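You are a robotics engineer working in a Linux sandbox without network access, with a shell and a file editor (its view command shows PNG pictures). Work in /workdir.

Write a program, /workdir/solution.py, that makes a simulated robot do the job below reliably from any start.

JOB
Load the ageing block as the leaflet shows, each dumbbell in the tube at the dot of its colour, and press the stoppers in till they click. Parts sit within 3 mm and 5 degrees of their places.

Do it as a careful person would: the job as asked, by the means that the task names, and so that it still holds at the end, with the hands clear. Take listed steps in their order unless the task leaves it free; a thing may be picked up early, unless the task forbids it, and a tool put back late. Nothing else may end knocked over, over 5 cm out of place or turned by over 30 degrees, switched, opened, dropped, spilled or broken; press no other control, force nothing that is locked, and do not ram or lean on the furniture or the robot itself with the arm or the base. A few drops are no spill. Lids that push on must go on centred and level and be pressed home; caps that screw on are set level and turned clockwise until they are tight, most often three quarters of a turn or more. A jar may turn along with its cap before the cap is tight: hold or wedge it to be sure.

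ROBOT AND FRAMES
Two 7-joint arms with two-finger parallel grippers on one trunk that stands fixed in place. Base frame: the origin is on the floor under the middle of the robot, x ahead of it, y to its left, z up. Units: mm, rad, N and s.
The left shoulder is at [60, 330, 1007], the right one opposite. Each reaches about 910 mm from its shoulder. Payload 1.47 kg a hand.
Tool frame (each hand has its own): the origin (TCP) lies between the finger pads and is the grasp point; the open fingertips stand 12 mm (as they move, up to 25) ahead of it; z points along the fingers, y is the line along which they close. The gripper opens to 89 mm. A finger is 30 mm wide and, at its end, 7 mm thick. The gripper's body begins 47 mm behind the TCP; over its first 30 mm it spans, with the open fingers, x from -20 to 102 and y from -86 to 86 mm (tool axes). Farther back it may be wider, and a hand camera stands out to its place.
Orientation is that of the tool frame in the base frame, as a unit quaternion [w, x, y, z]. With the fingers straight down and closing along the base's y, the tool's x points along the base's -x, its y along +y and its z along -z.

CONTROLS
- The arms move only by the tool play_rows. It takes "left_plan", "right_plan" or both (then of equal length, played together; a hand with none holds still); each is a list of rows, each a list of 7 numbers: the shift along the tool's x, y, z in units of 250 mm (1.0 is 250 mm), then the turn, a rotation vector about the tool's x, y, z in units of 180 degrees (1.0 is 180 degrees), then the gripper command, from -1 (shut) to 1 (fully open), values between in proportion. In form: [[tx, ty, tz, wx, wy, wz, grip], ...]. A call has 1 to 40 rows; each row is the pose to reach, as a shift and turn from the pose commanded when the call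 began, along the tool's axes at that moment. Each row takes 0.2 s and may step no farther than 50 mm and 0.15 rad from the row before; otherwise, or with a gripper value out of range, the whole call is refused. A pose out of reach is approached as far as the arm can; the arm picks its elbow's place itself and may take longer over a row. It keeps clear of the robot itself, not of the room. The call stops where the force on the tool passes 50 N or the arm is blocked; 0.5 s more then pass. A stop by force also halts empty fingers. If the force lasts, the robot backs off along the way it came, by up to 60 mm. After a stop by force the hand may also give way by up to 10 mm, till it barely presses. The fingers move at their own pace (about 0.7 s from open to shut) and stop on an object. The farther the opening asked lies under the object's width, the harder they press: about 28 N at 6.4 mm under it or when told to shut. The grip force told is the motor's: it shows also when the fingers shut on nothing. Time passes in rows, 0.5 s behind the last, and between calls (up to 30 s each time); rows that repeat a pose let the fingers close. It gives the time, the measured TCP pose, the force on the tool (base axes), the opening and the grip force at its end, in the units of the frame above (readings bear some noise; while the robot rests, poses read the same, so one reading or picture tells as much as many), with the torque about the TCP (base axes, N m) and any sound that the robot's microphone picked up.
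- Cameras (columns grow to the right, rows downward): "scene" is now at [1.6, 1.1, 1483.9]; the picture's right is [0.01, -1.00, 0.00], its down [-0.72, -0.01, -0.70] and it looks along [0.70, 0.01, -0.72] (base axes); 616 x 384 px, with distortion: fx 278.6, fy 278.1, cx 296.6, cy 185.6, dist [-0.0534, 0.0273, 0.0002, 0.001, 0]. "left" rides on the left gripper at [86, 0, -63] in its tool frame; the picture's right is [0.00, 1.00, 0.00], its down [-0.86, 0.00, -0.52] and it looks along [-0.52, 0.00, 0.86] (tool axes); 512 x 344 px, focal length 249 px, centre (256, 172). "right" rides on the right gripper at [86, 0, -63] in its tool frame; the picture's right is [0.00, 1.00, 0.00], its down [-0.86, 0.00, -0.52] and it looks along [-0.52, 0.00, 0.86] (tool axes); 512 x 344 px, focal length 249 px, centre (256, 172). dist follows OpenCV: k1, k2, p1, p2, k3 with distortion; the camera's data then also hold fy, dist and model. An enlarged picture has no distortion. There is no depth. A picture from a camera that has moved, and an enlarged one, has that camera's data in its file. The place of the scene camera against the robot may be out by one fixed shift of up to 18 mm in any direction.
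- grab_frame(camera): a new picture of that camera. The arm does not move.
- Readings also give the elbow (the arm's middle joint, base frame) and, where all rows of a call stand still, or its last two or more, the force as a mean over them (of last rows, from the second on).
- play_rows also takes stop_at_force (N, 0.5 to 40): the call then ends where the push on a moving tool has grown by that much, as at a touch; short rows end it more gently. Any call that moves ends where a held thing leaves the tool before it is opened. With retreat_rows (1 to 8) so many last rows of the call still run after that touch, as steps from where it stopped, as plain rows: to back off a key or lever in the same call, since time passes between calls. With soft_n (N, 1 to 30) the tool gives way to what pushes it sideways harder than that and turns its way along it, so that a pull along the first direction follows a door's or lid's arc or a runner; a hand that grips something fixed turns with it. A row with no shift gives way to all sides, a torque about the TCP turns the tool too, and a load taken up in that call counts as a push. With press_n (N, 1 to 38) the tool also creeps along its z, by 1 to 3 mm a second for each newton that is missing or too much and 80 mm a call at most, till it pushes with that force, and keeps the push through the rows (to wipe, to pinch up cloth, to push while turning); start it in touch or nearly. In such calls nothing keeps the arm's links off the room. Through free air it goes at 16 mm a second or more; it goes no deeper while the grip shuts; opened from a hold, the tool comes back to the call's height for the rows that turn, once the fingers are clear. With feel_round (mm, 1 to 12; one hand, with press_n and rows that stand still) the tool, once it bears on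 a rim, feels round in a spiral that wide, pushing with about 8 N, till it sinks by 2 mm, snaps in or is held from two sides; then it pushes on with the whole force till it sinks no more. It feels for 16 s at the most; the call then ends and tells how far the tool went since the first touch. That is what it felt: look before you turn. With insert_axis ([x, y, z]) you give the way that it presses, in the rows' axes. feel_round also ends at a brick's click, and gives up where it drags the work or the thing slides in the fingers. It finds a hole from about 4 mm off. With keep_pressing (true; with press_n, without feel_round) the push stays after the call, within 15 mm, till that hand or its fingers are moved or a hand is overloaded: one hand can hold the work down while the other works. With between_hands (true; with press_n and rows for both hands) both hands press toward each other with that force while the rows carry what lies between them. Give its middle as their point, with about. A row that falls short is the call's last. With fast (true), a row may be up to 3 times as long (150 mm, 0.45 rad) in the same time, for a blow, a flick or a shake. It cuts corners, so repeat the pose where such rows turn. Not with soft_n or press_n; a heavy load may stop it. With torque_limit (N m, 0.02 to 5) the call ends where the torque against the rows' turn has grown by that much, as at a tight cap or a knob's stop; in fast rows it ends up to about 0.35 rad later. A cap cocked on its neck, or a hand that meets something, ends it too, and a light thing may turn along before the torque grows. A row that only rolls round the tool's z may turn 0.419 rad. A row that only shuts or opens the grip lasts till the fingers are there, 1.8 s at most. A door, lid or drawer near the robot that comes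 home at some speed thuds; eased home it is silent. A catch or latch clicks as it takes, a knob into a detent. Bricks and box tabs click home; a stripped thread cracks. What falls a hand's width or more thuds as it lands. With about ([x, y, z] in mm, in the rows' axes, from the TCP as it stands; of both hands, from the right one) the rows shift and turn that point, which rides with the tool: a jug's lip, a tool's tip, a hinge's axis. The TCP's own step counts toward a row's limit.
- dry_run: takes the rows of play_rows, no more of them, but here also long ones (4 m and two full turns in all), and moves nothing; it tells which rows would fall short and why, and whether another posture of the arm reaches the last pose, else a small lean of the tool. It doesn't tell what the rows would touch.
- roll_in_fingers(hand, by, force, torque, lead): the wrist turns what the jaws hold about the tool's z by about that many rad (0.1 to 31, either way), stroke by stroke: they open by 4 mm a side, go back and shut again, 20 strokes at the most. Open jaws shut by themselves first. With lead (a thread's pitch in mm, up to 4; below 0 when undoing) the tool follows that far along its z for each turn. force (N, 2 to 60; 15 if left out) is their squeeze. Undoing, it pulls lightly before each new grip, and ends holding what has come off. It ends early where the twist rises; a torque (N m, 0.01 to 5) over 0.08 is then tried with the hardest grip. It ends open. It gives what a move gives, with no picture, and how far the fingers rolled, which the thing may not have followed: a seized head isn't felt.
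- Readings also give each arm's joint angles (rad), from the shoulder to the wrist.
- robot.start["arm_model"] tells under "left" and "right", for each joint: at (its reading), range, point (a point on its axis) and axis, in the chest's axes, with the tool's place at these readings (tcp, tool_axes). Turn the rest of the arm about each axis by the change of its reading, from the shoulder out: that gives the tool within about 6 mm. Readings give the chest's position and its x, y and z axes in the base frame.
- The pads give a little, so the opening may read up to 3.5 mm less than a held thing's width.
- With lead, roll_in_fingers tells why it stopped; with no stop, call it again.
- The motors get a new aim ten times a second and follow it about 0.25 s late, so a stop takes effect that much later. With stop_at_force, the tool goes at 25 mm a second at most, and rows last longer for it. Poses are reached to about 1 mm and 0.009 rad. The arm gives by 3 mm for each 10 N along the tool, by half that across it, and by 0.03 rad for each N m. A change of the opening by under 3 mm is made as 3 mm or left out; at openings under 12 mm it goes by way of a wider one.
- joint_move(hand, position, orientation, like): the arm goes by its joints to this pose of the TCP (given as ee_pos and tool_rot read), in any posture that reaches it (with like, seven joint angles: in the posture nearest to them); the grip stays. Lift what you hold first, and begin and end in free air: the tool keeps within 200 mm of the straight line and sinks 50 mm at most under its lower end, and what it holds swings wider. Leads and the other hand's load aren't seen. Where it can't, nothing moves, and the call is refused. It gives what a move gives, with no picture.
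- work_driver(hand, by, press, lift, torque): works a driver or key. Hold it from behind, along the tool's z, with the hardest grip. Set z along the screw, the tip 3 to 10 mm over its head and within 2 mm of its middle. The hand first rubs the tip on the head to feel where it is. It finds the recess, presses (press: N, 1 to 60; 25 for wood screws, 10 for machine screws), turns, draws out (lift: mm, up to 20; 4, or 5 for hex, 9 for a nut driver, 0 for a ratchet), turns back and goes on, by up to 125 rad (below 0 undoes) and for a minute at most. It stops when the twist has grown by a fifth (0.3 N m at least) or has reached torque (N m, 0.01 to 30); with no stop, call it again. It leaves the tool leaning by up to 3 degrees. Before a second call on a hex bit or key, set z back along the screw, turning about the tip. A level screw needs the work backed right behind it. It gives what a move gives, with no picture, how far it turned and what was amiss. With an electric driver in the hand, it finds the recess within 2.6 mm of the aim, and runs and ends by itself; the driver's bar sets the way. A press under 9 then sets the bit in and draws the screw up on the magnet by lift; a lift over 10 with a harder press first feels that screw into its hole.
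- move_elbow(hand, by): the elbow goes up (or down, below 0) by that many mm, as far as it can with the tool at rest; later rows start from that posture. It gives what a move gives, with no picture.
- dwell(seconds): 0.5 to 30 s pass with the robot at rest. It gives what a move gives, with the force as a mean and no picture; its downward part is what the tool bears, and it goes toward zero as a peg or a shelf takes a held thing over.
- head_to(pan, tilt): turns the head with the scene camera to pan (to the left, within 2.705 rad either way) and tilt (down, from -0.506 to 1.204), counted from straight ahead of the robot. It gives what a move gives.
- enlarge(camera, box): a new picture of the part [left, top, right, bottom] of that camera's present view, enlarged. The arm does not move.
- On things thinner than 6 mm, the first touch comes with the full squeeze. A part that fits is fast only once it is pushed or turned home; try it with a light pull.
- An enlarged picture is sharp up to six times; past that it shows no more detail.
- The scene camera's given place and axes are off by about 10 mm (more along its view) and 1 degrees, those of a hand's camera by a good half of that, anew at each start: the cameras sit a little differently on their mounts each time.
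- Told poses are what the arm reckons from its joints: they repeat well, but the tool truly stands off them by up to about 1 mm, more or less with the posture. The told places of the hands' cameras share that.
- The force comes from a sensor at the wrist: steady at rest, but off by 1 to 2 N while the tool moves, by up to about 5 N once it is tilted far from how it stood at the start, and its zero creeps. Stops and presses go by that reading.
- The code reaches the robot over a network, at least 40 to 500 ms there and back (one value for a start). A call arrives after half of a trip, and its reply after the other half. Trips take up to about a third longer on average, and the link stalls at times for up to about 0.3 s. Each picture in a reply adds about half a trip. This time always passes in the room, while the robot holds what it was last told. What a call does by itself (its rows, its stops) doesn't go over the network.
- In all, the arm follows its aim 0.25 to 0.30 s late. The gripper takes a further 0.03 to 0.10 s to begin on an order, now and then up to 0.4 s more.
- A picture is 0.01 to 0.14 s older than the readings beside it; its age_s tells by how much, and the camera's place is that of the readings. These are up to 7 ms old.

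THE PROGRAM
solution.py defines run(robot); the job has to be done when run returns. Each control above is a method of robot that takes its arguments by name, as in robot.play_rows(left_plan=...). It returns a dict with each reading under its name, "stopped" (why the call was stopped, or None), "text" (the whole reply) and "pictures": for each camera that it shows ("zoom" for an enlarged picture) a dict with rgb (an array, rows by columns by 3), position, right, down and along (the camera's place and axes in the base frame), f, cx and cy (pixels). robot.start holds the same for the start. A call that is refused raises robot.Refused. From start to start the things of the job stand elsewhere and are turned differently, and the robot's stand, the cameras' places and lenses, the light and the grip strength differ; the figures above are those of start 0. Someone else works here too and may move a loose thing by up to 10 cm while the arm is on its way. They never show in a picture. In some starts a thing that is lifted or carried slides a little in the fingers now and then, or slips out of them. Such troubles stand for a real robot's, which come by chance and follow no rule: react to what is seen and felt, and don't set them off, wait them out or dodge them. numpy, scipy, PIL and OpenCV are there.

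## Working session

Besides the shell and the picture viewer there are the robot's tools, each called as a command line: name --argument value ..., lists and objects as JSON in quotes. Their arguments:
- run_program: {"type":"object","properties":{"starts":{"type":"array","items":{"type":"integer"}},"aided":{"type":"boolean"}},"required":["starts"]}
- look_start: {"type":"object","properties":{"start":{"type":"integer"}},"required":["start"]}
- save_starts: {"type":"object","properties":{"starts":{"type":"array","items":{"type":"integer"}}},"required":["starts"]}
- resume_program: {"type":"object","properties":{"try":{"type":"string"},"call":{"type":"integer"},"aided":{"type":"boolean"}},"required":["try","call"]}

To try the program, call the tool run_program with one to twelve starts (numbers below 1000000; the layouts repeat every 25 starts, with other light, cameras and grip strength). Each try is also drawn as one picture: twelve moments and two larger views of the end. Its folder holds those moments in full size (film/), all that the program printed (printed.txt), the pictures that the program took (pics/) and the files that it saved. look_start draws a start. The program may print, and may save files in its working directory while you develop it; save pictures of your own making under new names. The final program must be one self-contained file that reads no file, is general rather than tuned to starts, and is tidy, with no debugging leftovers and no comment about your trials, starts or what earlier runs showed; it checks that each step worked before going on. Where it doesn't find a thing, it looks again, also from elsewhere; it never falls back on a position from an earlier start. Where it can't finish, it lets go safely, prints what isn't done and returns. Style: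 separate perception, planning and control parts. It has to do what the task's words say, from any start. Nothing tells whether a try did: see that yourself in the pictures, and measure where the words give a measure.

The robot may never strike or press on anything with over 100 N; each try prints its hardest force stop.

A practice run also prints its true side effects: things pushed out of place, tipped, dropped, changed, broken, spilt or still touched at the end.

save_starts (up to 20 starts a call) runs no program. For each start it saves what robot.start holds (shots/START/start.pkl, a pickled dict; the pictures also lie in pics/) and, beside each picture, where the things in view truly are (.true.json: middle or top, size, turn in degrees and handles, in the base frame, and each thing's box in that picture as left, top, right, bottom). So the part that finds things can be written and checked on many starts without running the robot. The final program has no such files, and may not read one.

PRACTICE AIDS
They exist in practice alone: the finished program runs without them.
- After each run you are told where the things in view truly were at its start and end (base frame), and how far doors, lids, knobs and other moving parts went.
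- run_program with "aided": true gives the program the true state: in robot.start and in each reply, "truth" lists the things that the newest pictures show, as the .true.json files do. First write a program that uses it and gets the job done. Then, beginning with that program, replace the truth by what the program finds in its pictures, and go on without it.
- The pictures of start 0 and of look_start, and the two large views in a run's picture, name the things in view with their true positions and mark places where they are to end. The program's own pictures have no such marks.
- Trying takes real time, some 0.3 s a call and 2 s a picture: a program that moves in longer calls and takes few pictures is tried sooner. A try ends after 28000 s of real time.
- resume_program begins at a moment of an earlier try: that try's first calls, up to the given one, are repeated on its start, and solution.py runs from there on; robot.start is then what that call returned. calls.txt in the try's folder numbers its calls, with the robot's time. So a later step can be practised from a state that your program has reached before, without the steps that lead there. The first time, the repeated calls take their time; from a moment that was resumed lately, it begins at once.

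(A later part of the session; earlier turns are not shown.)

run_program --starts '[100,101,102,103,104,105,106,107,108,109,110,111]' --aided true

```text
start 100: the program ran to its end; ended at 1633 s after 1020 calls; force stops 0; side effects: none; picture: runs/034_start100/film.png
truly, at the start (base frame, mm): ageing block middle [656.0, 165.0, 855.0], turned -18.0 degrees; ageing tube middle [717.0, 454.0, 888.0], turned -95.0 degrees; small dumbbell middle [629.0, 354.0, 875.0], turned -95.0 degrees; vent pipe middle [657.0, -41.0, 873.0], turned -78.0 degrees; ageing tube middle [713.0, 401.0, 888.0], turned -95.0 degrees; small dumbbell middle [639.0, 461.0, 875.0], turned -95.0 degrees; vent pipe middle [667.0, -84.0, 873.0], turned -78.0 degrees; ageing tube middle [708.0, 347.0, 888.0], turned -95.0 degrees; small dumbbell middle [625.0, 300.0, 875.0], turned -95.0 degrees; vent pipe middle [676.0, -127.0, 873.0], turned -78.0 degrees; ageing tube middle [703.0, 293.0, 888.0], turned -95.0 degrees; small dumbbell middle [634.0, 407.0, 875.0], turned -95.0 degrees; vent pipe middle [685.0, -170.0, 873.0], turned -78.0 degrees; dial thermometer middle [695.0, -214.0, 875.0], turned -78.0 degrees; stopper middle [585.0, -66.0, 851.0], turned -78.0 degrees; stopper middle [596.0, -119.0, 851.0], turned -78.0 degrees
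truly, at the end (base frame, mm): ageing block middle [656.0, 165.0, 855.0], turned -18.0 degrees; ageing tube middle [565.0, 202.0, 888.0], turned -111.0 degrees; small dumbbell middle [566.0, 204.0, 879.0], turned -16.0 degrees; vent pipe middle [708.0, 156.0, 956.0], turned -66.0 degrees; ageing tube middle [612.0, 187.0, 888.0], turned -100.0 degrees; small dumbbell middle [613.0, 188.0, 879.0], turned -18.0 degrees; vent pipe middle [660.0, 172.0, 956.0], turned -67.0 degrees; ageing tube middle [660.0, 172.0, 888.0], turned -105.0 degrees; small dumbbell middle [660.0, 174.0, 879.0], turned -19.0 degrees; vent pipe middle [613.0, 187.0, 956.0], turned -64.0 degrees; ageing tube middle [708.0, 156.0, 888.0], turned -105.0 degrees; small dumbbell middle [710.0, 156.0, 879.0], turned 162.0 degrees; vent pipe middle [566.0, 202.0, 956.0], turned -102.0 degrees; dial thermometer middle [757.0, 141.0, 874.0], turned -22.0 degrees; stopper middle [612.0, 187.0, 939.0], turned -63.0 degrees; stopper middle [660.0, 172.0, 939.0], turned -63.0 degrees
The block is loaded.
U0 L2 L8 U0 U0 U0 U0 back U0 U0 U0 back END[(0, 2), (0, 1), (0, 2), (0, 2)] t=1633

start 101: the program ran to its end; ended at 1446 s after 993 calls; force stops 0; side effects: none; picture: runs/034_start101/film.png
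truly, at the start (base frame, mm): ageing block middle [658.0, 159.0, 855.0], turned 161.0 degrees; ageing tube middle [651.0, 483.0, 888.0], turned -90.0 degrees; small dumbbell middle [571.0, 375.0, 875.0], turned -90.0 degrees; vent pipe middle [680.0, -67.0, 873.0], turned -70.0 degrees; ageing tube middle [650.0, 429.0, 888.0], turned -90.0 degrees; small dumbbell middle [572.0, 483.0, 875.0], turned -90.0 degrees; vent pipe middle [695.0, -108.0, 873.0], turned -70.0 degrees; ageing tube middle [650.0, 375.0, 888.0], turned -90.0 degrees; small dumbbell middle [571.0, 321.0, 875.0], turned -90.0 degrees; vent pipe middle [710.0, -149.0, 873.0], turned -70.0 degrees; ageing tube middle [650.0, 321.0, 888.0], turned -90.0 degrees; small dumbbell middle [571.0, 429.0, 875.0], turned -90.0 degrees; vent pipe middle [725.0, -191.0, 873.0], turned -70.0 degrees; dial thermometer middle [740.0, -233.0, 875.0], turned -70.0 degrees; stopper middle [612.0, -101.0, 851.0], turned -70.0 degrees; stopper middle [630.0, -152.0, 851.0], turned -70.0 degrees
truly, at the end (base frame, mm): ageing block middle [658.0, 159.0, 855.0], turned 161.0 degrees; ageing tube middle [607.0, 169.0, 888.0], turned -110.0 degrees; small dumbbell middle [748.0, 120.0, 879.0], turned -19.0 degrees; vent pipe middle [747.0, 120.0, 956.0], turned -62.0 degrees; ageing tube middle [654.0, 152.0, 888.0], turned -106.0 degrees; small dumbbell middle [702.0, 136.0, 879.0], turned 161.0 degrees; vent pipe middle [699.0, 135.0, 956.0], turned -62.0 degrees; ageing tube middle [700.0, 136.0, 888.0], turned -106.0 degrees; small dumbbell middle [653.0, 152.0, 879.0], turned -20.0 degrees; vent pipe middle [654.0, 152.0, 956.0], turned -55.0 degrees; ageing tube middle [748.0, 119.0, 888.0], turned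 -106.0 degrees; small dumbbell middle [608.0, 168.0, 879.0], turned -18.0 degrees; vent pipe middle [607.0, 170.0, 956.0], turned -50.0 degrees; dial thermometer middle [558.0, 185.0, 874.0], turned -73.0 degrees; stopper middle [700.0, 136.0, 939.0], turned -56.0 degrees; stopper middle [748.0, 119.0, 939.0], turned -51.0 degrees
The block is loaded.
back back U0 U0 U0 L7 U0 U0 back U0 U0 U0 back back END[(0, 1), (0, 0), (0, 2), (0, 1)] t=1445

start 102: the program ran to its end; ended at 1373 s after 898 calls; force stops 0; side effects: none; picture: runs/034_start102/film.png
truly, at the start (base frame, mm): ageing block middle [600.0, 51.0, 855.0], turned -28.0 degrees; ageing tube middle [659.0, 415.0, 888.0], turned -83.0 degrees; small dumbbell middle [593.0, 299.0, 875.0], turned -83.0 degrees; vent pipe middle [702.0, -122.0, 873.0], turned -92.0 degrees; ageing tube middle [665.0, 362.0, 888.0], turned -83.0 degrees; small dumbbell middle [581.0, 406.0, 875.0], turned -83.0 degrees; vent pipe middle [701.0, -166.0, 873.0], turned -92.0 degrees; ageing tube middle [671.0, 308.0, 888.0], turned -83.0 degrees; small dumbbell middle [599.0, 245.0, 875.0], turned -83.0 degrees; vent pipe middle [700.0, -210.0, 873.0], turned -92.0 degrees; ageing tube middle [678.0, 254.0, 888.0], turned -83.0 degrees; small dumbbell middle [587.0, 353.0, 875.0], turned -83.0 degrees; vent pipe middle [698.0, -254.0, 873.0], turned -92.0 degrees; dial thermometer middle [697.0, -299.0, 875.0], turned -92.0 degrees; stopper middle [626.0, -128.0, 851.0], turned -92.0 degrees; stopper middle [624.0, -182.0, 851.0], turned -92.0 degrees
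truly, at the end (base frame, mm): ageing block middle [600.0, 51.0, 855.0], turned -28.0 degrees; ageing tube middle [605.0, 57.0, 888.0], turned -102.0 degrees; small dumbbell middle [519.0, 103.0, 879.0], turned -28.0 degrees; vent pipe middle [650.0, 33.0, 956.0], turned -78.0 degrees; ageing tube middle [650.0, 34.0, 888.0], turned -109.0 degrees; small dumbbell middle [560.0, 81.0, 879.0], turned -28.0 degrees; vent pipe middle [605.0, 56.0, 956.0], turned -77.0 degrees; ageing tube middle [561.0, 80.0, 888.0], turned -109.0 degrees; small dumbbell middle [605.0, 56.0, 879.0], turned -26.0 degrees; vent pipe middle [561.0, 79.0, 956.0], turned -71.0 degrees; ageing tube middle [516.0, 103.0, 888.0], turned -99.0 degrees; small dumbbell middle [648.0, 34.0, 879.0], turned -28.0 degrees; vent pipe middle [517.0, 102.0, 956.0], turned -92.0 degrees; dial thermometer middle [695.0, 9.0, 875.0], turned -27.0 degrees; stopper middle [650.0, 34.0, 939.0], turned -98.0 degrees; stopper middle [605.0, 57.0, 939.0], turned -67.0 degrees
truly, parts that move: third island drawer slides from 0 (shut) to 360 (open) mm: 0 at the start, 0 to 0 on the way, 0 at the end; fourth island drawer slides from 0 (shut) to 360 (open) mm: 0 at the start, 0 to 0 on the way, 0 at the end
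The block is loaded.
U0 U0 U0 U0 U0 U0 U0 U0 END[(0, 3), (0, 1), (0, 1), (0, 1)] t=1373

start 103: the program ran to its end; ended at 1734 s after 1066 calls; force stops 0; side effects: none; picture: runs/034_start103/film.png
truly, at the start (base frame, mm): ageing block middle [661.0, 46.0, 855.0], turned 158.0 degrees; ageing tube middle [697.0, 413.0, 888.0], turned -95.0 degrees; small dumbbell middle [608.0, 312.0, 875.0], turned -95.0 degrees; vent pipe middle [736.0, -94.0, 873.0], turned -87.0 degrees; ageing tube middle [692.0, 359.0, 888.0], turned -95.0 degrees; small dumbbell middle [618.0, 420.0, 875.0], turned -95.0 degrees; vent pipe middle [738.0, -138.0, 873.0], turned -87.0 degrees; ageing tube middle [687.0, 305.0, 888.0], turned -95.0 degrees; small dumbbell middle [603.0, 259.0, 875.0], turned -95.0 degrees; vent pipe middle [740.0, -182.0, 873.0], turned -87.0 degrees; ageing tube middle [682.0, 251.0, 888.0], turned -95.0 degrees; small dumbbell middle [613.0, 366.0, 875.0], turned -95.0 degrees; vent pipe middle [743.0, -226.0, 873.0], turned -87.0 degrees; dial thermometer middle [745.0, -271.0, 875.0], turned -87.0 degrees; stopper middle [660.0, -107.0, 851.0], turned -87.0 degrees; stopper middle [663.0, -161.0, 851.0], turned -87.0 degrees
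truly, at the end (base frame, mm): ageing block middle [661.0, 46.0, 855.0], turned 158.0 degrees; ageing tube middle [610.0, 58.0, 888.0], turned -119.0 degrees; small dumbbell middle [748.0, 0.0, 879.0], turned -22.0 degrees; vent pipe middle [749.0, 3.0, 956.0], turned -82.0 degrees; ageing tube middle [656.0, 40.0, 888.0], turned -110.0 degrees; small dumbbell middle [703.0, 20.0, 879.0], turned 158.0 degrees; vent pipe middle [702.0, 21.0, 956.0], turned -82.0 degrees; ageing tube middle [703.0, 21.0, 888.0], turned -111.0 degrees; small dumbbell middle [655.0, 41.0, 879.0], turned -25.0 degrees; vent pipe middle [657.0, 40.0, 956.0], turned -73.0 degrees; ageing tube middle [748.0, 2.0, 888.0], turned -112.0 degrees; small dumbbell middle [608.0, 57.0, 879.0], turned 158.0 degrees; vent pipe middle [611.0, 58.0, 956.0], turned -114.0 degrees; dial thermometer middle [563.0, 77.0, 875.0], turned -92.0 degrees; stopper middle [748.0, 2.0, 939.0], turned -98.0 degrees; stopper middle [703.0, 21.0, 939.0], turned -77.0 degrees
truly, parts that move: third island drawer slides from 0 (shut) to 360 (open) mm: 0 at the start, 0 to 0 on the way, 0 at the end
Not done: dumbbell 3 doesn't stand straight in the middle of its tube
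back back L8 U0 L7 U0 U2 U0 U0 U0 back U0 U0 END[(0, 2), (0, 0), (0, 3), (0, 3)] t=1734

start 104: the program ran to its end; ended at 1845 s after 1091 calls; force stops 0; side effects: none; picture: runs/034_start104/film.png
truly, at the start (base frame, mm): ageing block middle [664.0, -54.0, 855.0], turned -58.0 degrees; ageing tube middle [744.0, 328.0, 888.0], turned -108.0 degrees; small dumbbell middle [635.0, 251.0, 875.0], turned -108.0 degrees; vent pipe middle [645.0, -255.0, 873.0], turned -75.0 degrees; ageing tube middle [727.0, 277.0, 888.0], turned -108.0 degrees; small dumbbell middle [669.0, 353.0, 875.0], turned -108.0 degrees; vent pipe middle [657.0, -298.0, 873.0], turned -75.0 degrees; ageing tube middle [710.0, 226.0, 888.0], turned -108.0 degrees; small dumbbell middle [618.0, 199.0, 875.0], turned -108.0 degrees; vent pipe middle [668.0, -340.0, 873.0], turned -75.0 degrees; ageing tube middle [692.0, 175.0, 888.0], turned -108.0 degrees; small dumbbell middle [652.0, 302.0, 875.0], turned -108.0 degrees; vent pipe middle [679.0, -383.0, 873.0], turned -75.0 degrees; dial thermometer middle [690.0, -426.0, 875.0], turned -75.0 degrees; stopper middle [574.0, -283.0, 851.0], turned -75.0 degrees; stopper middle [588.0, -335.0, 851.0], turned -75.0 degrees
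truly, at the end (base frame, mm): ageing block middle [664.0, -54.0, 855.0], turned -58.0 degrees; ageing tube middle [619.0, 33.0, 888.0], turned -133.0 degrees; small dumbbell middle [618.0, 35.0, 879.0], turned -58.0 degrees; vent pipe middle [698.0, -94.0, 956.0], turned -56.0 degrees; ageing tube middle [645.0, -9.0, 888.0], turned -123.0 degrees; small dumbbell middle [645.0, -9.0, 879.0], turned -58.0 degrees; vent pipe middle [672.0, -52.0, 956.0], turned -59.0 degrees; ageing tube middle [672.0, -51.0, 888.0], turned -125.0 degrees; small dumbbell middle [672.0, -51.0, 879.0], turned -59.0 degrees; vent pipe middle [646.0, -9.0, 956.0], turned -52.0 degrees; ageing tube middle [698.0, -94.0, 888.0], turned -118.0 degrees; small dumbbell middle [699.0, -95.0, 879.0], turned 121.0 degrees; vent pipe middle [619.0, 33.0, 956.0], turned -98.0 degrees; dial thermometer middle [726.0, -137.0, 874.0], turned -2.0 degrees; stopper middle [672.0, -51.0, 939.0], turned -66.0 degrees; stopper middle [645.0, -9.0, 939.0], turned -21.0 degrees
The block is loaded.
back back L6 U0 L7 U0 U0 U0 U0 U0 U0 SB(stopper 1 it isn't where it was) U0 back END[(0, 1), (0, 1), (0, 1), (0, 3)] t=1844

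start 105: the program ran to its end; ended at 1537 s after 1066 calls; force stops 0; side effects: none; picture: runs/034_start105/film.png
truly, at the start (base frame, mm): ageing block middle [677.0, 44.0, 855.0], turned -85.0 degrees; ageing tube middle [647.0, 435.0, 888.0], turned -85.0 degrees; small dumbbell middle [578.0, 321.0, 875.0], turned -85.0 degrees; ageing tube middle [651.0, 382.0, 888.0], turned -85.0 degrees; small dumbbell middle [568.0, 428.0, 875.0], turned -85.0 degrees; ageing tube middle [656.0, 328.0, 888.0], turned -85.0 degrees; small dumbbell middle [583.0, 267.0, 875.0], turned -85.0 degrees; ageing tube middle [661.0, 274.0, 888.0], turned -85.0 degrees; small dumbbell middle [573.0, 374.0, 875.0], turned -85.0 degrees; vent pipe middle [734.0, -266.0, 873.0], turned -65.0 degrees; dial thermometer middle [753.0, -307.0, 875.0], turned -65.0 degrees; stopper middle [613.0, -187.0, 851.0], turned -65.0 degrees; stopper middle [636.0, -236.0, 851.0], turned -65.0 degrees; stopper middle [659.0, -285.0, 851.0], turned -65.0 degrees; stopper middle [682.0, -334.0, 851.0], turned -65.0 degrees; guide bar middle [604.0, 735.0, 851.0], turned -90.0 degrees
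truly, at the end (base frame, mm): ageing block middle [677.0, 44.0, 855.0], turned -85.0 degrees; ageing tube middle [686.0, 42.0, 888.0], turned -135.0 degrees; vent pipe middle [676.0, 143.0, 956.0], turned -41.0 degrees; ageing tube middle [690.0, -8.0, 888.0], turned -110.0 degrees; small dumbbell middle [681.0, 92.0, 879.0], turned -85.0 degrees; vent pipe middle [681.0, 92.0, 956.0], turned -51.0 degrees; ageing tube middle [676.0, 142.0, 888.0], turned -126.0 degrees; small dumbbell middle [686.0, 44.0, 879.0], turned -85.0 degrees; vent pipe middle [686.0, 42.0, 956.0], turned -54.0 degrees; ageing tube middle [681.0, 93.0, 888.0], turned -95.0 degrees; small dumbbell middle [689.0, -8.0, 879.0], turned -81.0 degrees; vent pipe middle [690.0, -8.0, 956.0], turned -3.0 degrees; dial thermometer middle [695.0, -58.0, 874.0], turned -15.0 degrees; stopper middle [676.0, 142.0, 939.0], turned -45.0 degrees; stopper middle [681.0, 93.0, 939.0], turned -60.0 degrees; stopper middle [690.0, -8.0, 939.0], turned -35.0 degrees
The block is loaded.
L7 U0 U0 U1 L6 U0 U0 U0 U0 U0 SB(stopper 3 it isn't where it was) END[None, (0, 1), (0, 2), (0, 2)] t=1537

start 106: the program ran to its end; ended at 1659 s after 1066 calls; force stops 0; side effects: none; picture: runs/034_start106/film.png
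truly, at the start (base frame, mm): ageing block middle [650.0, 25.0, 855.0], turned -160.0 degrees; ageing tube middle [679.0, 422.0, 888.0], turned -86.0 degrees; small dumbbell middle [607.0, 308.0, 875.0], turned -86.0 degrees; vent pipe middle [717.0, -154.0, 873.0], turned -110.0 degrees; ageing tube middle [682.0, 368.0, 888.0], turned -86.0 degrees; small dumbbell middle [600.0, 416.0, 875.0], turned -86.0 degrees; vent pipe middle [702.0, -195.0, 873.0], turned -110.0 degrees; ageing tube middle [686.0, 314.0, 888.0], turned -86.0 degrees; small dumbbell middle [611.0, 255.0, 875.0], turned -86.0 degrees; vent pipe middle [687.0, -237.0, 873.0], turned -110.0 degrees; ageing tube middle [690.0, 260.0, 888.0], turned -86.0 degrees; small dumbbell middle [604.0, 362.0, 875.0], turned -86.0 degrees; vent pipe middle [672.0, -278.0, 873.0], turned -110.0 degrees; dial thermometer middle [657.0, -320.0, 875.0], turned -110.0 degrees; stopper middle [643.0, -136.0, 851.0], turned -110.0 degrees; stopper middle [624.0, -187.0, 851.0], turned -110.0 degrees
truly, at the end (base frame, mm): ageing block middle [650.0, 25.0, 855.0], turned -160.0 degrees; ageing tube middle [697.0, 33.0, 888.0], turned -91.0 degrees; small dumbbell middle [745.0, 52.0, 879.0], turned -159.0 degrees; vent pipe middle [744.0, 51.0, 956.0], turned -105.0 degrees; ageing tube middle [744.0, 51.0, 888.0], turned -106.0 degrees; small dumbbell middle [698.0, 34.0, 879.0], turned -160.0 degrees; vent pipe middle [697.0, 33.0, 956.0], turned -103.0 degrees; ageing tube middle [651.0, 16.0, 888.0], turned -96.0 degrees; small dumbbell middle [652.0, 16.0, 879.0], turned -158.0 degrees; vent pipe middle [650.0, 16.0, 956.0], turned -94.0 degrees; ageing tube middle [604.0, -1.0, 888.0], turned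 -86.0 degrees; small dumbbell middle [603.0, -1.0, 879.0], turned -160.0 degrees; vent pipe middle [604.0, -1.0, 956.0], turned -108.0 degrees; dial thermometer middle [556.0, -18.0, 875.0], turned -89.0 degrees; stopper middle [744.0, 51.0, 939.0], turned -105.0 degrees; stopper middle [697.0, 33.0, 939.0], turned -100.0 degrees
The block is loaded.
back L7 back U0 U1 L6 U0 U0 U0 back U0 back U0 U0 back END[(0, 2), (0, 1), (0, 1), (0, 2)] t=1659

start 107: the program ran to its end; ended at 1825 s after 1089 calls; force stops 0; side effects: none; picture: runs/034_start107/film.png
truly, at the start (base frame, mm): ageing block middle [627.0, 96.0, 855.0], turned -105.0 degrees; ageing tube middle [721.0, 502.0, 888.0], turned -78.0 degrees; small dumbbell middle [665.0, 380.0, 875.0], turned -78.0 degrees; vent pipe middle [667.0, -123.0, 873.0], turned -97.0 degrees; ageing tube middle [732.0, 449.0, 888.0], turned -78.0 degrees; small dumbbell middle [643.0, 486.0, 875.0], turned -78.0 degrees; vent pipe middle [662.0, -166.0, 873.0], turned -97.0 degrees; ageing tube middle [742.0, 396.0, 888.0], turned -78.0 degrees; small dumbbell middle [676.0, 327.0, 875.0], turned -78.0 degrees; vent pipe middle [657.0, -210.0, 873.0], turned -97.0 degrees; ageing tube middle [753.0, 343.0, 888.0], turned -78.0 degrees; small dumbbell middle [654.0, 433.0, 875.0], turned -78.0 degrees; vent pipe middle [652.0, -254.0, 873.0], turned -97.0 degrees; dial thermometer middle [647.0, -298.0, 875.0], turned -97.0 degrees; stopper middle [590.0, -123.0, 851.0], turned -97.0 degrees; stopper middle [584.0, -176.0, 851.0], turned -97.0 degrees
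truly, at the end (base frame, mm): ageing block middle [627.0, 96.0, 855.0], turned -105.0 degrees; ageing tube middle [634.0, 92.0, 888.0], turned -69.0 degrees; small dumbbell middle [660.0, 189.0, 879.0], turned -105.0 degrees; vent pipe middle [661.0, 189.0, 956.0], turned -89.0 degrees; ageing tube middle [621.0, 44.0, 888.0], turned -108.0 degrees; small dumbbell middle [649.0, 140.0, 879.0], turned -105.0 degrees; vent pipe middle [648.0, 141.0, 956.0], turned -87.0 degrees; ageing tube middle [647.0, 140.0, 888.0], turned -136.0 degrees; small dumbbell middle [634.0, 91.0, 879.0], turned -106.0 degrees; vent pipe middle [634.0, 92.0, 956.0], turned -78.0 degrees; ageing tube middle [660.0, 189.0, 888.0], turned -114.0 degrees; small dumbbell middle [623.0, 45.0, 879.0], turned -105.0 degrees; vent pipe middle [621.0, 44.0, 956.0], turned -103.0 degrees; dial thermometer middle [608.0, -6.0, 875.0], turned -57.0 degrees; stopper middle [660.0, 189.0, 939.0], turned -92.0 degrees; stopper middle [647.0, 140.0, 939.0], turned -77.0 degrees
The block is loaded.
U0 L7 U0 L6 U0 L7 U0 U0 back U0 back U0 U0 END[(0, 1), (0, 3), (0, 2), (0, 3)] t=1825

start 108: the program ran to its end; ended at 1301 s after 899 calls; force stops 0; side effects: none; picture: runs/034_start108/film.png
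truly, at the start (base frame, mm): ageing block middle [668.0, 140.0, 855.0], turned 126.0 degrees; ageing tube middle [665.0, 537.0, 888.0], turned -78.0 degrees; vent pipe middle [727.0, -63.0, 873.0], turned -111.0 degrees; ageing tube middle [677.0, 484.0, 888.0], turned -78.0 degrees; small dumbbell middle [588.0, 520.0, 875.0], turned -78.0 degrees; vent pipe middle [711.0, -105.0, 873.0], turned -111.0 degrees; ageing tube middle [688.0, 431.0, 888.0], turned -78.0 degrees; small dumbbell middle [623.0, 362.0, 875.0], turned -78.0 degrees; vent pipe middle [695.0, -146.0, 873.0], turned -111.0 degrees; ageing tube middle [700.0, 379.0, 888.0], turned -78.0 degrees; small dumbbell middle [600.0, 467.0, 875.0], turned -78.0 degrees; vent pipe middle [679.0, -187.0, 873.0], turned -111.0 degrees; dial thermometer middle [663.0, -229.0, 875.0], turned -111.0 degrees; stopper middle [653.0, -44.0, 851.0], turned -111.0 degrees; stopper middle [633.0, -95.0, 851.0], turned -111.0 degrees; stopper middle [614.0, -145.0, 851.0], turned -111.0 degrees
truly, at the end (base frame, mm): ageing block middle [667.0, 140.0, 855.0], turned 126.0 degrees; ageing tube middle [630.0, 178.0, 888.0], turned -118.0 degrees; small dumbbell middle [718.0, 56.0, 879.0], turned -55.0 degrees; vent pipe middle [631.0, 179.0, 956.0], turned -99.0 degrees; ageing tube middle [660.0, 138.0, 888.0], turned -117.0 degrees; small dumbbell middle [688.0, 98.0, 879.0], turned -55.0 degrees; vent pipe middle [719.0, 57.0, 956.0], turned -105.0 degrees; ageing tube middle [689.0, 97.0, 888.0], turned -117.0 degrees; small dumbbell middle [660.0, 137.0, 879.0], turned -54.0 degrees; vent pipe middle [659.0, 138.0, 956.0], turned -97.0 degrees; ageing tube middle [719.0, 56.0, 888.0], turned -103.0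 degrees; small dumbbell middle [630.0, 179.0, 879.0], turned -54.0 degrees; vent pipe middle [689.0, 98.0, 956.0], turned -142.0 degrees; dial thermometer middle [601.0, 219.0, 875.0], turned -92.0 degrees; stopper middle [630.0, 178.0, 939.0], turned -98.0 degrees; stopper middle [719.0, 56.0, 939.0], turned -106.0 degrees
truly, parts that move: third island drawer slides from 0 (shut) to 360 (open) mm: 0 at the start, 0 to 0 on the way, 0 at the end; fourth island drawer slides from 0 (shut) to 360 (open) mm: 0 at the start, 0 to 0 on the way, 0 at the end
The block is loaded.
U2 U0 U0 U0 U0 U0 U0 U0 back END[(0, 1), (0, 1), (0, 1), (0, 1)] t=1301

start 109: the program ran to its end; ended at 1703 s after 1007 calls; force stops 0; side effects: none; picture: runs/034_start109/film.png
truly, at the start (base frame, mm): ageing block middle [644.0, 140.0, 855.0], turned -90.0 degrees; ageing tube middle [652.0, 520.0, 888.0], turned -71.0 degrees; ageing tube middle [669.0, 469.0, 888.0], turned -71.0 degrees; small dumbbell middle [577.0, 494.0, 875.0], turned -71.0 degrees; vent pipe middle [686.0, -92.0, 873.0], turned -102.0 degrees; ageing tube middle [687.0, 418.0, 888.0], turned -71.0 degrees; small dumbbell middle [630.0, 341.0, 875.0], turned -71.0 degrees; vent pipe middle [677.0, -135.0, 873.0], turned -102.0 degrees; ageing tube middle [704.0, 367.0, 888.0], turned -71.0 degrees; vent pipe middle [668.0, -178.0, 873.0], turned -102.0 degrees; dial thermometer middle [659.0, -222.0, 875.0], turned -102.0 degrees; stopper middle [619.0, -42.0, 851.0], turned -102.0 degrees; stopper middle [608.0, -95.0, 851.0], turned -102.0 degrees; stopper middle [597.0, -148.0, 851.0], turned -102.0 degrees; stopper middle [586.0, -201.0, 851.0], turned -102.0 degrees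; guide bar middle [604.0, 835.0, 851.0], turned -90.0 degrees
truly, at the end (base frame, mm): ageing block middle [644.0, 140.0, 855.0], turned -90.0 degrees; ageing tube middle [652.0, 138.0, 888.0], turned -96.0 degrees; small dumbbell middle [652.0, 241.0, 879.0], turned -90.0 degrees; vent pipe middle [652.0, 240.0, 956.0], turned -87.0 degrees; ageing tube middle [653.0, 189.0, 888.0], turned -91.0 degrees; small dumbbell middle [652.0, 192.0, 879.0], turned -90.0 degrees; vent pipe middle [653.0, 189.0, 956.0], turned -88.0 degrees; ageing tube middle [652.0, 239.0, 888.0], turned -45.0 degrees; small dumbbell middle [651.0, 139.0, 879.0], turned -90.0 degrees; vent pipe middle [652.0, 139.0, 956.0], turned -93.0 degrees; ageing tube middle [652.0, 88.0, 888.0], turned -75.0 degrees; small dumbbell middle [653.0, 89.0, 879.0], turned -94.0 degrees; vent pipe middle [652.0, 89.0, 956.0], turned -121.0 degrees; dial thermometer middle [652.0, 37.0, 875.0], turned -62.0 degrees; stopper middle [652.0, 88.0, 939.0], turned -108.0 degrees; stopper middle [652.0, 138.0, 939.0], turned -97.0 degrees
The block is loaded.
slid(tube-21/1) U0 L7 U0 L6 U0 U0 U0 U0 U0 U0 END[(0, 2), (0, 3), (0, 1), (0, 3)] t=1703

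start 110: the program ran to its end; ended at 1805 s after 1103 calls; force stops 0; side effects: none; picture: runs/034_start110/film.png
truly, at the start (base frame, mm): ageing block middle [653.0, -4.0, 855.0], turned -81.0 degrees; ageing tube middle [644.0, 378.0, 888.0], turned -86.0 degrees; small dumbbell middle [573.0, 264.0, 875.0], turned -86.0 degrees; vent pipe middle [745.0, -196.0, 873.0], turned -101.0 degrees; ageing tube middle [648.0, 324.0, 888.0], turned -86.0 degrees; small dumbbell middle [565.0, 372.0, 875.0], turned -86.0 degrees; vent pipe middle [736.0, -239.0, 873.0], turned -101.0 degrees; ageing tube middle [652.0, 270.0, 888.0], turned -86.0 degrees; small dumbbell middle [577.0, 211.0, 875.0], turned -86.0 degrees; vent pipe middle [727.0, -282.0, 873.0], turned -101.0 degrees; ageing tube middle [656.0, 216.0, 888.0], turned -86.0 degrees; small dumbbell middle [569.0, 318.0, 875.0], turned -86.0 degrees; vent pipe middle [719.0, -326.0, 873.0], turned -101.0 degrees; dial thermometer middle [710.0, -370.0, 875.0], turned -101.0 degrees; stopper middle [668.0, -190.0, 851.0], turned -101.0 degrees; stopper middle [658.0, -243.0, 851.0], turned -101.0 degrees
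truly, at the end (base frame, mm): ageing block middle [653.0, -4.0, 855.0], turned -81.0 degrees; ageing tube middle [669.0, -54.0, 888.0], turned -120.0 degrees; vent pipe middle [646.0, 94.0, 956.0], turned -77.0 degrees; ageing tube middle [653.0, 45.0, 888.0], turned -145.0 degrees; small dumbbell middle [653.0, 46.0, 879.0], turned -80.0 degrees; vent pipe middle [653.0, 44.0, 956.0], turned -84.0 degrees; ageing tube middle [646.0, 94.0, 888.0], turned -123.0 degrees; small dumbbell middle [661.0, -5.0, 879.0], turned -81.0 degrees; vent pipe middle [661.0, -5.0, 956.0], turned -82.0 degrees; ageing tube middle [661.0, -5.0, 888.0], turned -96.0 degrees; small dumbbell middle [670.0, -55.0, 879.0], turned -80.0 degrees; vent pipe middle [669.0, -55.0, 956.0], turned -109.0 degrees; dial thermometer middle [678.0, -105.0, 874.0], turned -48.0 degrees; stopper middle [646.0, 94.0, 939.0], turned -92.0 degrees; stopper middle [653.0, 45.0, 939.0], turned -72.0 degrees; stopper middle [661.0, -5.0, 939.0], turned -74.0 degrees
The block is loaded.
L6 U0 L7 U0 L6 U0 U0 U0 U0 back U0 U0 END[(0, 3), (0, 2), (0, 1), (0, 2)] t=1805

start 111: the program ran to its end; ended at 1363 s after 943 calls; force stops 0; side effects: none; picture: runs/034_start111/film.png
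truly, at the start (base frame, mm): ageing block middle [666.0, 151.0, 855.0], turned -161.0 degrees; ageing tube middle [739.0, 478.0, 888.0], turned -90.0 degrees; small dumbbell middle [661.0, 369.0, 875.0], turned -90.0 degrees; vent pipe middle [732.0, -134.0, 873.0], turned -97.0 degrees; ageing tube middle [739.0, 424.0, 888.0], turned -90.0 degrees; small dumbbell middle [660.0, 477.0, 875.0], turned -90.0 degrees; vent pipe middle [727.0, -178.0, 873.0], turned -97.0 degrees; ageing tube middle [740.0, 370.0, 888.0], turned -90.0 degrees; small dumbbell middle [661.0, 315.0, 875.0], turned -90.0 degrees; vent pipe middle [721.0, -222.0, 873.0], turned -97.0 degrees; ageing tube middle [740.0, 316.0, 888.0], turned -90.0 degrees; small dumbbell middle [660.0, 423.0, 875.0], turned -90.0 degrees; vent pipe middle [715.0, -265.0, 873.0], turned -97.0 degrees; dial thermometer middle [709.0, -310.0, 875.0], turned -97.0 degrees; stopper middle [656.0, -133.0, 851.0], turned -97.0 degrees; stopper middle [649.0, -187.0, 851.0], turned -97.0 degrees
truly, at the end (base frame, mm): ageing block middle [666.0, 151.0, 855.0], turned -161.0 degrees; ageing tube middle [619.0, 126.0, 888.0], turned -105.0 degrees; small dumbbell middle [763.0, 176.0, 879.0], turned -159.0 degrees; vent pipe middle [761.0, 176.0, 956.0], turned -86.0 degrees; ageing tube middle [666.0, 143.0, 888.0], turned -93.0 degrees; small dumbbell middle [714.0, 157.0, 879.0], turned -160.0 degrees; vent pipe middle [714.0, 159.0, 956.0], turned -79.0 degrees; ageing tube middle [714.0, 160.0, 888.0], turned -94.0 degrees; small dumbbell middle [666.0, 142.0, 879.0], turned -160.0 degrees; vent pipe middle [667.0, 142.0, 956.0], turned -75.0 degrees; ageing tube middle [761.0, 176.0, 888.0], turned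 -99.0 degrees; small dumbbell middle [618.0, 126.0, 879.0], turned -162.0 degrees; vent pipe middle [619.0, 126.0, 956.0], turned -116.0 degrees; dial thermometer middle [571.0, 109.0, 875.0], turned -73.0 degrees; stopper middle [714.0, 160.0, 939.0], turned -72.0 degrees; stopper middle [761.0, 176.0, 939.0], turned -67.0 degrees
The block is loaded.
back U0 U0 U0 U0 U0 back U0 U0 U0 back back back END[(0, 1), (0, 2), (0, 2), (0, 3)] t=1363
```

```bash
cd /workdir && ls && wc -l src/*.py dev/hook.py && cat mk.sh && python3 dev/dtrack.py "runs/034*" | head -120
```

```text
__pycache__
dev
mk.sh
pics
runs
shots
solution.py
src
src_old1
start0
tools_sheet.py
  105 src/a_head.py
  260 src/b_see.py
  248 src/c_plan.py
  159 src/d_ctrl.py
  503 src/e_job.py
  100 dev/hook.py
 1375 total
#!/bin/sh
cd /workdir; cat src/a_head.py src/b_see.py src/c_plan.py src/d_ctrl.py src/e_job.py dev/hook.py $1 > solution.py; python3 -m py_compile solution.py
034_start100 est-true [ 0.16 -0.22]
   0 lt31E held(0.7,-0.8)/1 dumb(-0.2,2.0) stop(0.7,2.3) stop(-0.2,2.0)
   1 lt31E held(0.3,-1.7)/1 held(0.3,-1.7)/1 dumb(-0.6,1.1)
   2 lt31E held(0.6,-1.4) dumb(-0.9,3.4)/2 su(-0.7,-3.9)/8 su(-0.6,2.4) stop(-1.6,2.1)
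   3 lt31F held(0.6,-0.1) dumb(2.5,0.5) stop(1.5,0.2)
034_start101 est-true [-0.1  -0.03]
   0 lt31F held(0.8,1.9) dumb(0.2,0.6) stop(0.5,-0.3)
   1 lt31F held(10.3,1.5) held(0.5,-0.9)/1 dumb(-0.8,-0.3)
   2 lt31E held(0.1,2.7) dumb(0.8,0.8)
   3 lt31E held(-0.9,1.8) dumb(-1.1,-3.6)/7 su(-1.5,0.5) stop(-1.5,0.5)
034_start102 est-true [ 0.57 -1.08]
   0 lt31E held(0.7,-1.4)/1 dumb(1.1,-0.0) stop(2.0,0.5)
   1 lt31E held(-0.1,-0.2) dumb(-0.6,0.7) stop(-1.0,-0.6) vent(-1.5,0.3)
   2 rt48E held(0.9,-0.3)/1 held(0.9,-0.3)/1 dumb(-0.0,-0.7)
   3 lt31F held(-1.7,-2.2)/1 dumb(-1.7,0.0)
034_start103 est-true [-0.42 -0.14]
   0 lt31F held(-0.7,0.1)/1 dumb(-1.1,-4.4)/8 su(-0.2,1.4) dumb(-0.2,1.4) stop(0.7,1.7)
   1 lt31F held(10.2,-1.2) held(-0.0,0.1) dumb(-0.0,-5.3)/7 su(-0.0,0.1)
   2 rt68E held(-1.0,1.6)/1 dumb(1.8,-2.7)/2 dumb(2.3,-1.4) stop(2.3,-1.4)
   3 lt31E held(0.4,-0.3) dumb(2.3,0.5) stop(1.9,1.4)
034_start104 est-true [-0.07  0.04]
   0 lt31E held(0.8,-2.1)/1 dumb(-0.7,1.2) stop(-1.2,0.4) vent(-0.7,1.2) vent(-1.2,0.4)
   1 lt31E held(0.4,-0.2) dumb(0.4,-0.2) dumb(0.4,-0.2)
   2 lt40F held(-9.1,0.4)/1 held(0.6,-1.0) dumb(0.2,4.0)/7 su(0.6,-1.0) stop(0.3,0.4)
   3 lt40F held(0.2,0.9) dumb(1.5,4.8)/6 su(1.1,0.4) stop(1.4,-1.0) vent(1.9,-0.1)
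034_start105 est-true [0.06 0.68]
   0 lt31E held(-0.1,-1.7) dumb(-0.5,4.4)/6 su(-0.9,0.4) stop(-1.0,-0.6)
   1 lt31E held(0.3,-0.2)/1 dumb(0.4,1.8)/1 dumb(0.3,0.8) stop(0.3,-0.2)
   2 lt31E held(0.5,0.3) held(0.5,0.3) dumb(-1.6,-0.5) stop(-1.5,0.5)
   3 lt31E held(-1.1,3.0) held(-0.1,2.9) dumb(0.1,4.9)/7 su(0.7,-0.2) stop(0.6,-1.2)
034_start106 est-true [-0.48  0.17]
   0 lt40E held(-0.1,-1.3)/1 dumb(-0.6,3.2)/7 su(-0.1,-1.3)
   1 lt31E held(-0.7,-0.1) dumb(-0.1,-1.4)/1 dumb(0.2,-0.4)
   2 lt31E held(-0.2,-1.5) dumb(-0.3,3.9)/6 su(-0.8,-0.2) stop(-0.4,0.7)
   3 lt31E held(-0.2,-1.7) dumb(1.4,-0.1)
034_start107 est-true [0. 0.]
   0 lt31E held(-0.1,-0.2) held(-0.1,-0.2)/1 dumb(-0.4,4.9)/7 su(-0.1,-0.2)
   1 lt31E held(0.6,0.2)/1 dumb(0.0,6.2)/6 su(0.1,2.1)
   2 lt31E held(0.4,0.3)/1 dumb(-0.0,5.4)/7 su(0.4,0.3) stop(1.3,0.6)
   3 lt31E held(2.5,-1.0)/1 held(2.3,-0.0)/1 dumb(-0.4,2.4) stop(-1.4,2.1)
034_start108 est-true [0. 0.]
   0 lt40E held(-1.3,1.5)/1 dumb(0.5,-1.1)/2 dumb(0.1,1.7)/1 dumb(0.3,0.3)
   1 lt31E held(-0.3,0.6)/1 dumb(1.9,0.2)
   2 lt31E held(-0.1,0.2) dumb(-0.1,0.2)
   3 lt31E held(-1.2,-0.3) dumb(1.5,0.1) stop(1.5,0.1)
034_start109 est-true [-0.83 -0.44]
   0 lt31E held(-0.5,0.1) dumb(-2.5,0.1)
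   1 lt31E held(-0.5,1.3) dumb(-2.5,4.3)/6 su(-2.5,1.3) stop(-2.5,0.3) g(-3.5,0.3)
   2 lt31E held(-0.5,-0.5)/1 dumb(-0.5,4.5)/7 su(-0.5,-0.5)
   3 lt31E held(-0.5,0.7)/2 held(0.5,0.7)/1 dumb(-0.5,1.7)
034_start110 est-true [ 0.42 -0.57]
   0 lt31E held(-1.4,0.6)/1 held(-1.6,-0.4)/1 dumb(-1.4,0.6) stop(-1.3,1.6)
   1 lt31E held(0.2,0.3) dumb(-1.1,4.5)/6 su(-1.8,0.6)
   2 lt31E held(-0.1,0.3) dumb(-0.5,4.4)/7 su(-0.3,-0.7) stop(-0.1,0.3)
   3 lt31E held(-0.5,0.3)/1 held(0.5,0.2)/1 dumb(0.3,5.3)/6 su(0.7,1.2)
034_start111 est-true [0.05 0.15]
   0 lt40E held(0.2,0.2)/1 dumb(-3.0,0.2) stop(-2.0,-0.1)
   1 lt31E held(-1.4,-0.8)/1 dumb(0.5,1.7)
   2 lt31E held(-0.2,0.4) dumb(-0.2,0.4) vent(0.8,0.0)
   3 lt31E held(0.4,-0.4) dumb(1.4,-0.7) stop(0.4,-0.4) vent(1.4,-0.7)
```

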